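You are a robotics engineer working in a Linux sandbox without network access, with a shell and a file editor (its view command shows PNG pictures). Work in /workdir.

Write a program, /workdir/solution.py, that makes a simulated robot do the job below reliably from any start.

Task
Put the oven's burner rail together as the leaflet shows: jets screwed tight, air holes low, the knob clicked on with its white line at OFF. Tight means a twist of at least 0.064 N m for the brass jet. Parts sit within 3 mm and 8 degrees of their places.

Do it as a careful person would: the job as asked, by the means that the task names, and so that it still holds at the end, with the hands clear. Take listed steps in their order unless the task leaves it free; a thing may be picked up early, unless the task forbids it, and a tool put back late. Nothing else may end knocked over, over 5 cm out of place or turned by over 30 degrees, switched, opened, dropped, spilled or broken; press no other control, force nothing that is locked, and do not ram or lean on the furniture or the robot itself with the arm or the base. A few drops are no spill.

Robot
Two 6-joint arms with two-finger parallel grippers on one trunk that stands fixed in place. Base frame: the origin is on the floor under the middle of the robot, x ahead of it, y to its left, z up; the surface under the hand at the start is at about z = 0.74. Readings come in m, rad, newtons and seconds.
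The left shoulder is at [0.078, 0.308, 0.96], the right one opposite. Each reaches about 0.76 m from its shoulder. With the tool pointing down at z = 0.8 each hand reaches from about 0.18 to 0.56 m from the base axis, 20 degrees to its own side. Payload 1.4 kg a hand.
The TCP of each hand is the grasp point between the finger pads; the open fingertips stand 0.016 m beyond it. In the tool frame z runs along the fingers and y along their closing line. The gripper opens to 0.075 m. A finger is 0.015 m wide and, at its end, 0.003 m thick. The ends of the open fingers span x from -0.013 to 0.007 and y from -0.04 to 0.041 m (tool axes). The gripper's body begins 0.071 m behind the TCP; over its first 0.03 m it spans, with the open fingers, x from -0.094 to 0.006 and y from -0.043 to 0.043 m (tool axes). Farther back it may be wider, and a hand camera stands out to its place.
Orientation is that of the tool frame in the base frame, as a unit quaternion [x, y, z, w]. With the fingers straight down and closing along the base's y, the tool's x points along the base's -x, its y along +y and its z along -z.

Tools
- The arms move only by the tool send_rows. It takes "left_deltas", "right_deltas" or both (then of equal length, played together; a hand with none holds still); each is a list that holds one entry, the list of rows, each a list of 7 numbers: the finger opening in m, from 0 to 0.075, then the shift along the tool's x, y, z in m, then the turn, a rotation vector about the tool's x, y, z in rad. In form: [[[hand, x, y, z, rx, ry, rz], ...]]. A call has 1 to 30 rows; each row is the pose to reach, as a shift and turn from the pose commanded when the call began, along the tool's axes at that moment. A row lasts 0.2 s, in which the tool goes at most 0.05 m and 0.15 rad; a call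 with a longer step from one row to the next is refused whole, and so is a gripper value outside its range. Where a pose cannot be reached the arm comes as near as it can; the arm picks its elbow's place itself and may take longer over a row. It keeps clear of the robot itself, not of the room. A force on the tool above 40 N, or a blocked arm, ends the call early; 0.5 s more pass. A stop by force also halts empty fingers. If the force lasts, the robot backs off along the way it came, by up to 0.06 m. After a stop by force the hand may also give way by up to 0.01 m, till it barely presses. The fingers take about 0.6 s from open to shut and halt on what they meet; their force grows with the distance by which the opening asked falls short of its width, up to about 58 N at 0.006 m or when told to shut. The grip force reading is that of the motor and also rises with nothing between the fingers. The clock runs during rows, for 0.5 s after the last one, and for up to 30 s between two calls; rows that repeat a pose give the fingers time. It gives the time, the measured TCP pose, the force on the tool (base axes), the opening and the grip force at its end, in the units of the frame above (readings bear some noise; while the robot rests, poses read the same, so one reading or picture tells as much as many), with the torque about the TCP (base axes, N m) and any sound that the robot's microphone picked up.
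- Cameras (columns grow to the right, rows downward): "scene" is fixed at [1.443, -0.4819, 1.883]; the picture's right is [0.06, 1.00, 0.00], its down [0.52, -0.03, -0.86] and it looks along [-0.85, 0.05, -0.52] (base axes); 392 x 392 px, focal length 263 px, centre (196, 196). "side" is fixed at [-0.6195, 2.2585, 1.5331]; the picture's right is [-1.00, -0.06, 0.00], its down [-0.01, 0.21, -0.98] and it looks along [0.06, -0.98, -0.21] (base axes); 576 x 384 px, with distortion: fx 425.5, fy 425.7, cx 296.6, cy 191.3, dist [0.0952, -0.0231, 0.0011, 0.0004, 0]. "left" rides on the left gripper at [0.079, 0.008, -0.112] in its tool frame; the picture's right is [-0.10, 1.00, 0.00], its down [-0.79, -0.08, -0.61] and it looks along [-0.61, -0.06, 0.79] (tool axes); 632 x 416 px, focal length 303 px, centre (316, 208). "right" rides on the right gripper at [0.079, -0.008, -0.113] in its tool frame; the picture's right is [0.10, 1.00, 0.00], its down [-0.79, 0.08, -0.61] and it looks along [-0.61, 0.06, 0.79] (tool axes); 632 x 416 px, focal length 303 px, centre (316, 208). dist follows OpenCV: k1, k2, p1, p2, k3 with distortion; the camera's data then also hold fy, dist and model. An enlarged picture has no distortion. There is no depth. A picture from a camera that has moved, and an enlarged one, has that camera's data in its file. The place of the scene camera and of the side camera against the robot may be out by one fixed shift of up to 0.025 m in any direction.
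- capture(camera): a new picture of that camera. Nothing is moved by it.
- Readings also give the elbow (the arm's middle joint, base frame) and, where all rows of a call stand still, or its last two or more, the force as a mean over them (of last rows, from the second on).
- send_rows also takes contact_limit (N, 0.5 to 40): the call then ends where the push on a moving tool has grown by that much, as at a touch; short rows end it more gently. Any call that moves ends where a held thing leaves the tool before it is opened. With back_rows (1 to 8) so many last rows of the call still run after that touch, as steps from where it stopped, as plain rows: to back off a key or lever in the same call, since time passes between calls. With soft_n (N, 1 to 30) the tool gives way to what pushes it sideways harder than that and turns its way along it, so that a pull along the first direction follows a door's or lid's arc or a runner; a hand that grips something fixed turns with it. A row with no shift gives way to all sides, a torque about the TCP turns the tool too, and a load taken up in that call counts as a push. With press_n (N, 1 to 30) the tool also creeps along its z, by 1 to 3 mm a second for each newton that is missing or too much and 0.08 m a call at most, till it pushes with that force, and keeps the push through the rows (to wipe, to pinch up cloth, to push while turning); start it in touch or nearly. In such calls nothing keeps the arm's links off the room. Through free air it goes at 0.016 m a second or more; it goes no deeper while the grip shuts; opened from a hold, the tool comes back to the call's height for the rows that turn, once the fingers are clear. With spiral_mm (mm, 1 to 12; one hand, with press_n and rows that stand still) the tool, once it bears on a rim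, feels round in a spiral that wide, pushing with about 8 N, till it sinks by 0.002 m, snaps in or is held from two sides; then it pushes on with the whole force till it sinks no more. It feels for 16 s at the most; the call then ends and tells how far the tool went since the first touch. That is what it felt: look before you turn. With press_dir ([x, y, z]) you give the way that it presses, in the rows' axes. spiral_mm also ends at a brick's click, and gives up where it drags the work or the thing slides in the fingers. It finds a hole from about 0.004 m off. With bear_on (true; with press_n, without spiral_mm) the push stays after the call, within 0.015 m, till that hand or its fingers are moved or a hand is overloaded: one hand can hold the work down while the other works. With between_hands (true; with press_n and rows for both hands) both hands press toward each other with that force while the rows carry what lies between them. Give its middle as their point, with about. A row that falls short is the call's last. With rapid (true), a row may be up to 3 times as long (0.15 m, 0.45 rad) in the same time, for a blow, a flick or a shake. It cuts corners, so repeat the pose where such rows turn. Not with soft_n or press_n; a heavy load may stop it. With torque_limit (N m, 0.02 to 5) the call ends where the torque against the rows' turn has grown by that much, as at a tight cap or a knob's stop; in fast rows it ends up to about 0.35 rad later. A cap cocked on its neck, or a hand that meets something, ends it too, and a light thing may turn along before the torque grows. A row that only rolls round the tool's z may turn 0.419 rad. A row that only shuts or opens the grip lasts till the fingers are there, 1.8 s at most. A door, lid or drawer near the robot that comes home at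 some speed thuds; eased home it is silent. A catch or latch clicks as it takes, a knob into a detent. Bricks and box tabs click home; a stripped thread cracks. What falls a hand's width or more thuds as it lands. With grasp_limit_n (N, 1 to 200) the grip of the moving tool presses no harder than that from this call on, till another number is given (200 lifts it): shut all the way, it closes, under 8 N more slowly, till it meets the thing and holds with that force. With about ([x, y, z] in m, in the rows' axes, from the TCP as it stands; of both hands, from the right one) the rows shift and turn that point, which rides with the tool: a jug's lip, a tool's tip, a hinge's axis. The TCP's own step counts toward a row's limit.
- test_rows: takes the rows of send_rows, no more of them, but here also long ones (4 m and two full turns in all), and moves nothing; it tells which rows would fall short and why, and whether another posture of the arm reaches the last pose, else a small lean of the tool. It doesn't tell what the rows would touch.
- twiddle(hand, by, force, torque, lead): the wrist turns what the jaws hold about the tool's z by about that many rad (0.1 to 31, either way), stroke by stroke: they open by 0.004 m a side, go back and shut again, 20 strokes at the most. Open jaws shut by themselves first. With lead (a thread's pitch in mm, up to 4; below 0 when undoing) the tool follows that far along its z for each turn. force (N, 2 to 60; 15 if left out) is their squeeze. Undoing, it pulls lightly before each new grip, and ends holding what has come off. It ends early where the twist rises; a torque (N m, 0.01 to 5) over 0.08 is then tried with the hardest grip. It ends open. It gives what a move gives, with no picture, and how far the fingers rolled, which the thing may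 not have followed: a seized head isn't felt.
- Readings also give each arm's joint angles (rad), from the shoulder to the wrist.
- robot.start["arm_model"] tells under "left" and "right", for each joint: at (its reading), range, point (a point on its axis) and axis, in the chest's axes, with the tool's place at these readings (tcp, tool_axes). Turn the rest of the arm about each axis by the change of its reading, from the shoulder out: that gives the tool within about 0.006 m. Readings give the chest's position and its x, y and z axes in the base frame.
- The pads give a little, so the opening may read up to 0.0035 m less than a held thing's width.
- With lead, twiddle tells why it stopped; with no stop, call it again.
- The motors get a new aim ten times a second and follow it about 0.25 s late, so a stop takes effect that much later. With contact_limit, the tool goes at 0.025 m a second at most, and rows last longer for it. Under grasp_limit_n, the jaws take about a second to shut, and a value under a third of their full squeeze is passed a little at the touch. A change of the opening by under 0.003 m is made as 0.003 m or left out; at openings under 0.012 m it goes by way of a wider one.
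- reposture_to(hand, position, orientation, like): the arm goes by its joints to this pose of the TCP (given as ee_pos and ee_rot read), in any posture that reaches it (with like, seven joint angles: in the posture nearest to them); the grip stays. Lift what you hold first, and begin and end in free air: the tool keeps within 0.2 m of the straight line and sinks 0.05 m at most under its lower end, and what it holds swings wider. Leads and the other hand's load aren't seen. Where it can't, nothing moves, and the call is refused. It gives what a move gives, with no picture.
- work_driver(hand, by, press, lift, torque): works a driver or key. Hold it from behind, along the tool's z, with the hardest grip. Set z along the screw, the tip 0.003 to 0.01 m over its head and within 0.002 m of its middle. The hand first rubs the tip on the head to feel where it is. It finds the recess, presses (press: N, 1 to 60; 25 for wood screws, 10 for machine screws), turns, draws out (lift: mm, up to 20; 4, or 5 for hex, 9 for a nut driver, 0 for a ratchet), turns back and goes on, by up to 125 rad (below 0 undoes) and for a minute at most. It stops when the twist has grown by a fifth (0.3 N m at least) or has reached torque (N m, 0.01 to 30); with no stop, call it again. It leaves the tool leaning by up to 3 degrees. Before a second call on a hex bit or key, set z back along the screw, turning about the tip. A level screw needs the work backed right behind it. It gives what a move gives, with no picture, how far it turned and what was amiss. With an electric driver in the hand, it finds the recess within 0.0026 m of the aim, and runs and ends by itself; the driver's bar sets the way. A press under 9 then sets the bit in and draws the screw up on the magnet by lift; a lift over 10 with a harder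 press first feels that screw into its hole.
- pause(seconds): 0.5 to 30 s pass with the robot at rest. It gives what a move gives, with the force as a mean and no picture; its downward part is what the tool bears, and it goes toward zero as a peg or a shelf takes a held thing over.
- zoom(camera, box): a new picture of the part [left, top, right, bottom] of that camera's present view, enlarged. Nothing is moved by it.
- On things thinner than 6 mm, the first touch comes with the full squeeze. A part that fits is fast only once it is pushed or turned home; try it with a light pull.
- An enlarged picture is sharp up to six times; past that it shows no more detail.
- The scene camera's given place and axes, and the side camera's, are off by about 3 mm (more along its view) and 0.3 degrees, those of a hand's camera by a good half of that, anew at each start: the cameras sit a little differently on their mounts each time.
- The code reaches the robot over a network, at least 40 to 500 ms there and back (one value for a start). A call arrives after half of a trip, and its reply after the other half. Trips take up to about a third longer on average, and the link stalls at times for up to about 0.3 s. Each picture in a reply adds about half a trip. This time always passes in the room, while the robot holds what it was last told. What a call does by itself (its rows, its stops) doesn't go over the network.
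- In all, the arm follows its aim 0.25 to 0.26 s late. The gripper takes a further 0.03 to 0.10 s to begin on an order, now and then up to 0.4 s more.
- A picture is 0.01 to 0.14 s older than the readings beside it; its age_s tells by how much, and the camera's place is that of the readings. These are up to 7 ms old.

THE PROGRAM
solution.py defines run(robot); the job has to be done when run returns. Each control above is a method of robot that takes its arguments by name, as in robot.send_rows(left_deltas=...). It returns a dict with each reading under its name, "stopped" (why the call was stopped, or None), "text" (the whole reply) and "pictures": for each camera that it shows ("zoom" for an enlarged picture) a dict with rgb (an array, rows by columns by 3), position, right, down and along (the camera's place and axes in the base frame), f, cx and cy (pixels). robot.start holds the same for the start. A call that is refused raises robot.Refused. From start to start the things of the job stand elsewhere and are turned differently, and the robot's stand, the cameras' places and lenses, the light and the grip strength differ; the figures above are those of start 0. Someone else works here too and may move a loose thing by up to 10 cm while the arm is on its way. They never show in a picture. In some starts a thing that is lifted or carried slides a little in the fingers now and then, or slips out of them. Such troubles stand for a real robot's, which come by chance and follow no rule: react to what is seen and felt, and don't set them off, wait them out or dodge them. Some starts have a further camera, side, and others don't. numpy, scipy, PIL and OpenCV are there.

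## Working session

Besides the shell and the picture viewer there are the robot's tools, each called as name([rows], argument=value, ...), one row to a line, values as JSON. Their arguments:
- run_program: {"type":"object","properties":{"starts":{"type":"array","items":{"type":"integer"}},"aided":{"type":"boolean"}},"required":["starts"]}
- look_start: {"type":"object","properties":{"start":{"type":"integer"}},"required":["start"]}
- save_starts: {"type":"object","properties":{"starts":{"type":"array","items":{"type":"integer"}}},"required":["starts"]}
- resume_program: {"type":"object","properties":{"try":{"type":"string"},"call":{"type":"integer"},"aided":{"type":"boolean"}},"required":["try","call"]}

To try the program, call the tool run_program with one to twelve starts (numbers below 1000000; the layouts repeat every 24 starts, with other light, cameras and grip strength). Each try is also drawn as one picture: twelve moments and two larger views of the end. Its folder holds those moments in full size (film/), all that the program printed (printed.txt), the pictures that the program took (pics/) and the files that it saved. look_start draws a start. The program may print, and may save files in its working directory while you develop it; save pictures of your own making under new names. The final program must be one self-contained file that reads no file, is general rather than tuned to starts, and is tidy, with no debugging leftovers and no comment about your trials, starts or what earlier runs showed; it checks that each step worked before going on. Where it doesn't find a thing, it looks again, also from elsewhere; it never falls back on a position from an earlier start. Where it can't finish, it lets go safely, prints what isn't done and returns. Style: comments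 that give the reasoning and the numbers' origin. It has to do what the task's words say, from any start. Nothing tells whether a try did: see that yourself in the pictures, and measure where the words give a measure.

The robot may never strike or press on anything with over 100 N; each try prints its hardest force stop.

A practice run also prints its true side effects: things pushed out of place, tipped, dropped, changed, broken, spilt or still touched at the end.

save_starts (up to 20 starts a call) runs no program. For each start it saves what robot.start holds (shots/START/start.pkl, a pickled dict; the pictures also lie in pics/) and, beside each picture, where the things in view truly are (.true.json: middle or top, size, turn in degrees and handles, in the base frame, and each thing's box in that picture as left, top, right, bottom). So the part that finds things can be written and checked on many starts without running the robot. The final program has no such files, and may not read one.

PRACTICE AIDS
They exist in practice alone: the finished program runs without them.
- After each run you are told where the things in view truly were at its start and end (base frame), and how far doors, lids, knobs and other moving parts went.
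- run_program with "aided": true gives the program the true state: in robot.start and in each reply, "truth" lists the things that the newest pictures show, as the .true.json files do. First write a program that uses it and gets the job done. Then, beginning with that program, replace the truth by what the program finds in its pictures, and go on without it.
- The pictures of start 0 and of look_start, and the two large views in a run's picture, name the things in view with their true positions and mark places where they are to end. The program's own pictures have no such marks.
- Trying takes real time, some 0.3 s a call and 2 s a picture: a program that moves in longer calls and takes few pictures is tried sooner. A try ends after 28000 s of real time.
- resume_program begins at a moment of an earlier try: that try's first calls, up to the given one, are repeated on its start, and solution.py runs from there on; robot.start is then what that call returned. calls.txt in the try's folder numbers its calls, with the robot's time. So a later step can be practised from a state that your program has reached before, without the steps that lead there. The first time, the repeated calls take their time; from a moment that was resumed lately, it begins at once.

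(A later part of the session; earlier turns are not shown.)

View /tmp/e4.png

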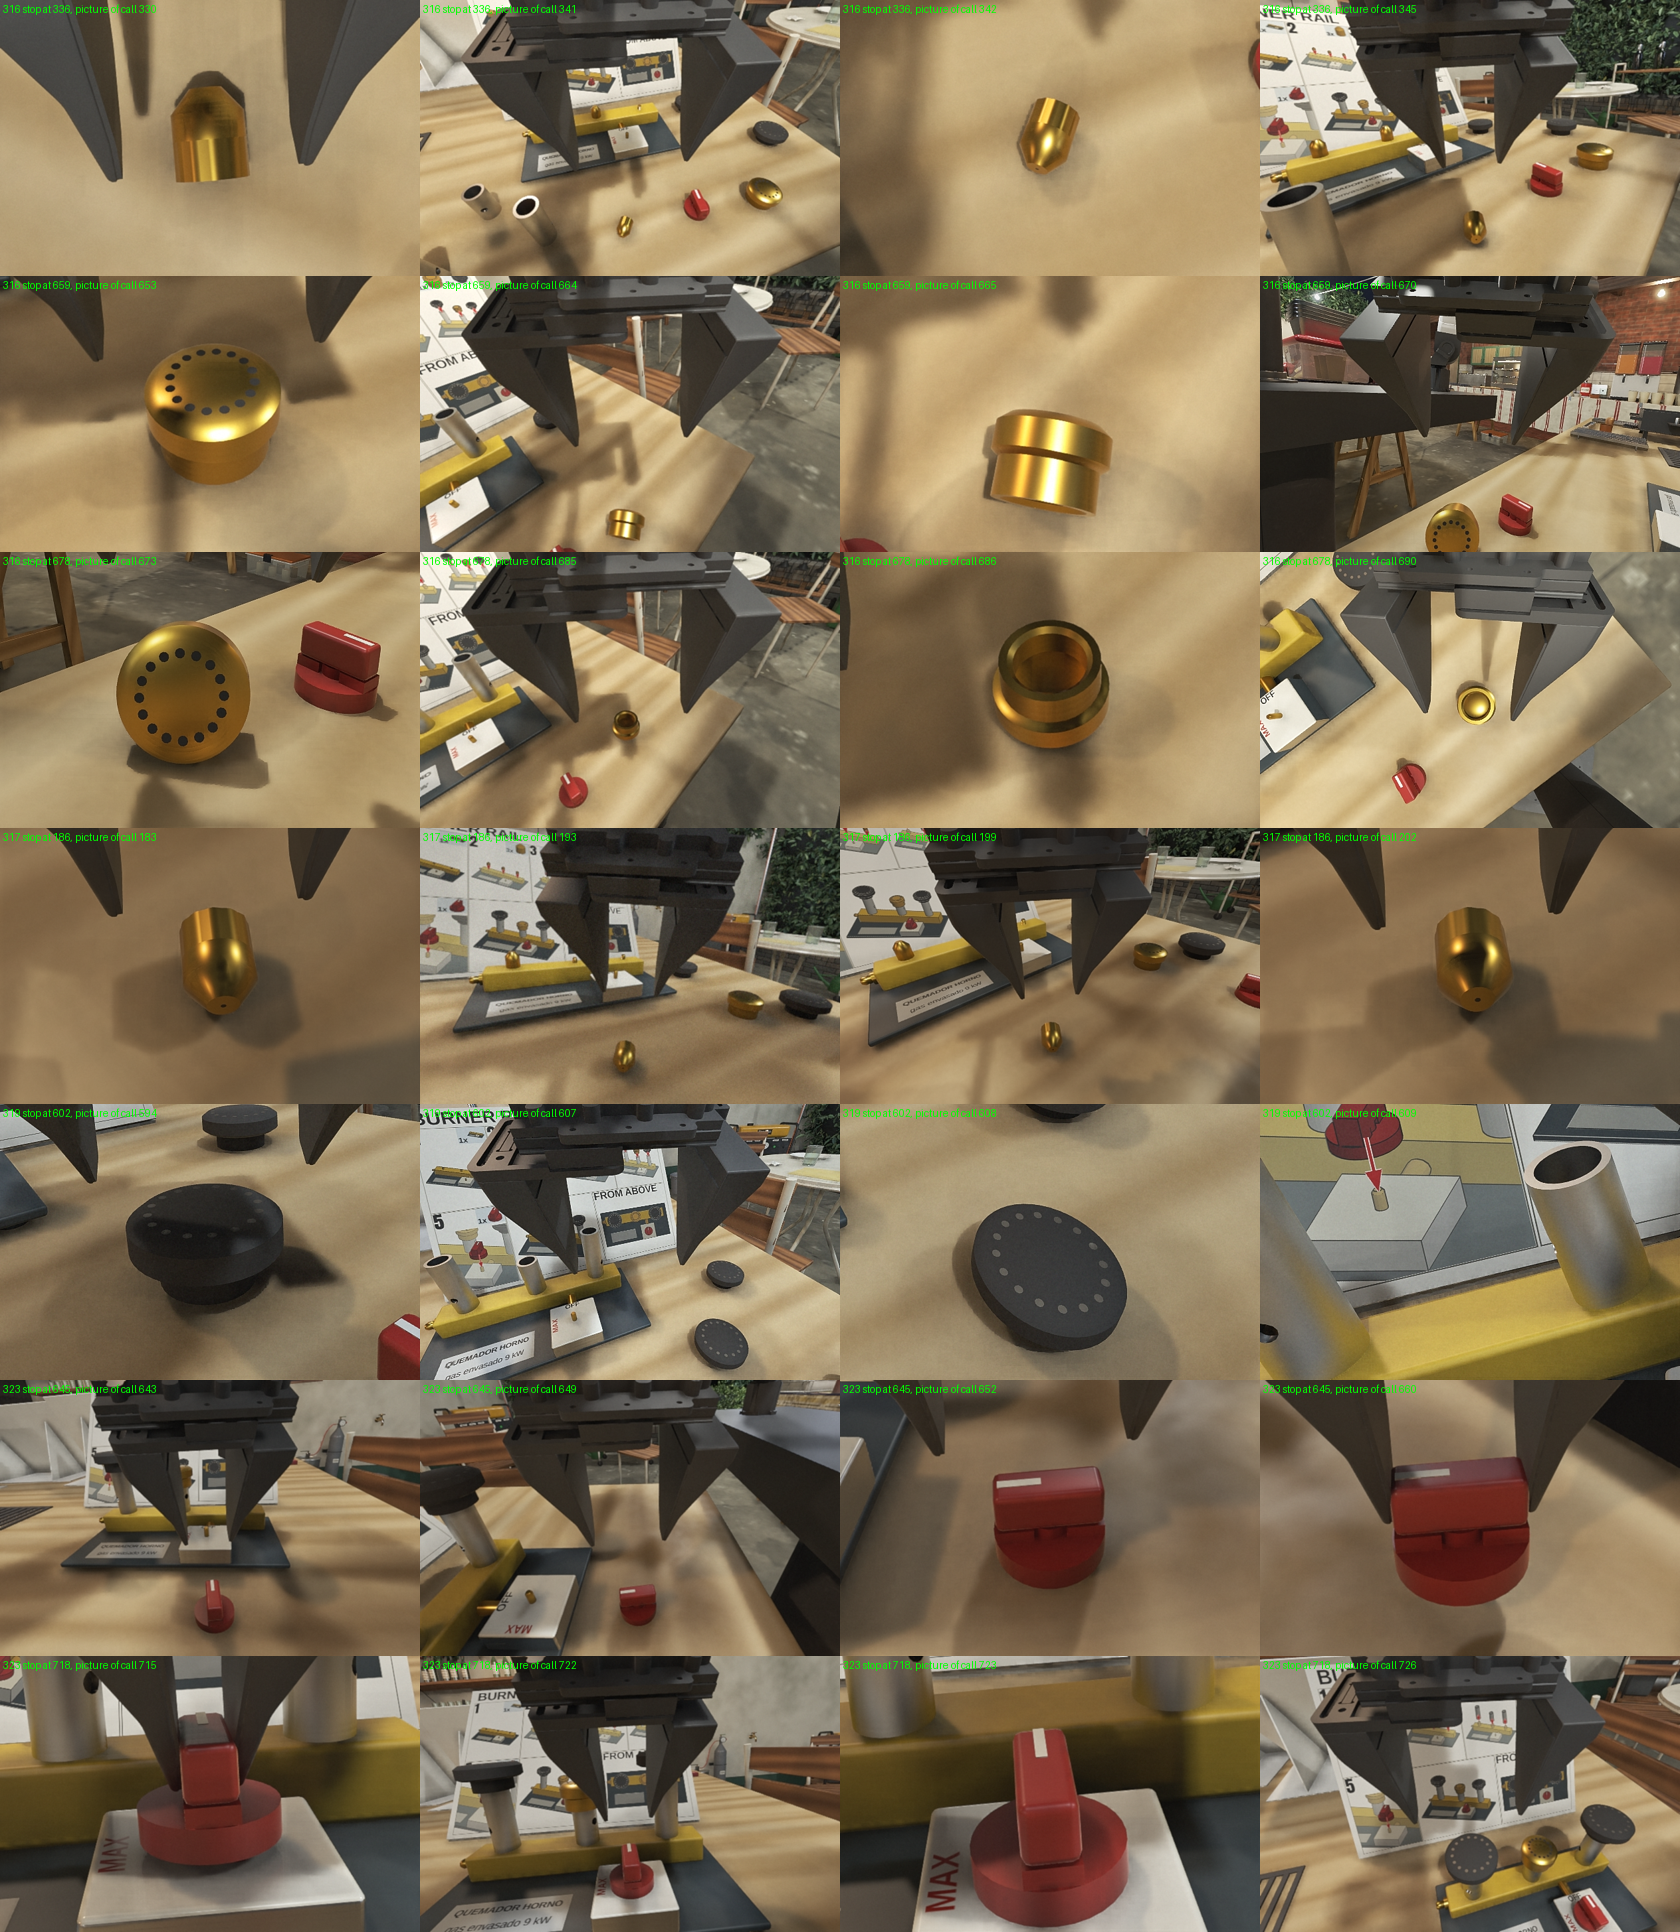

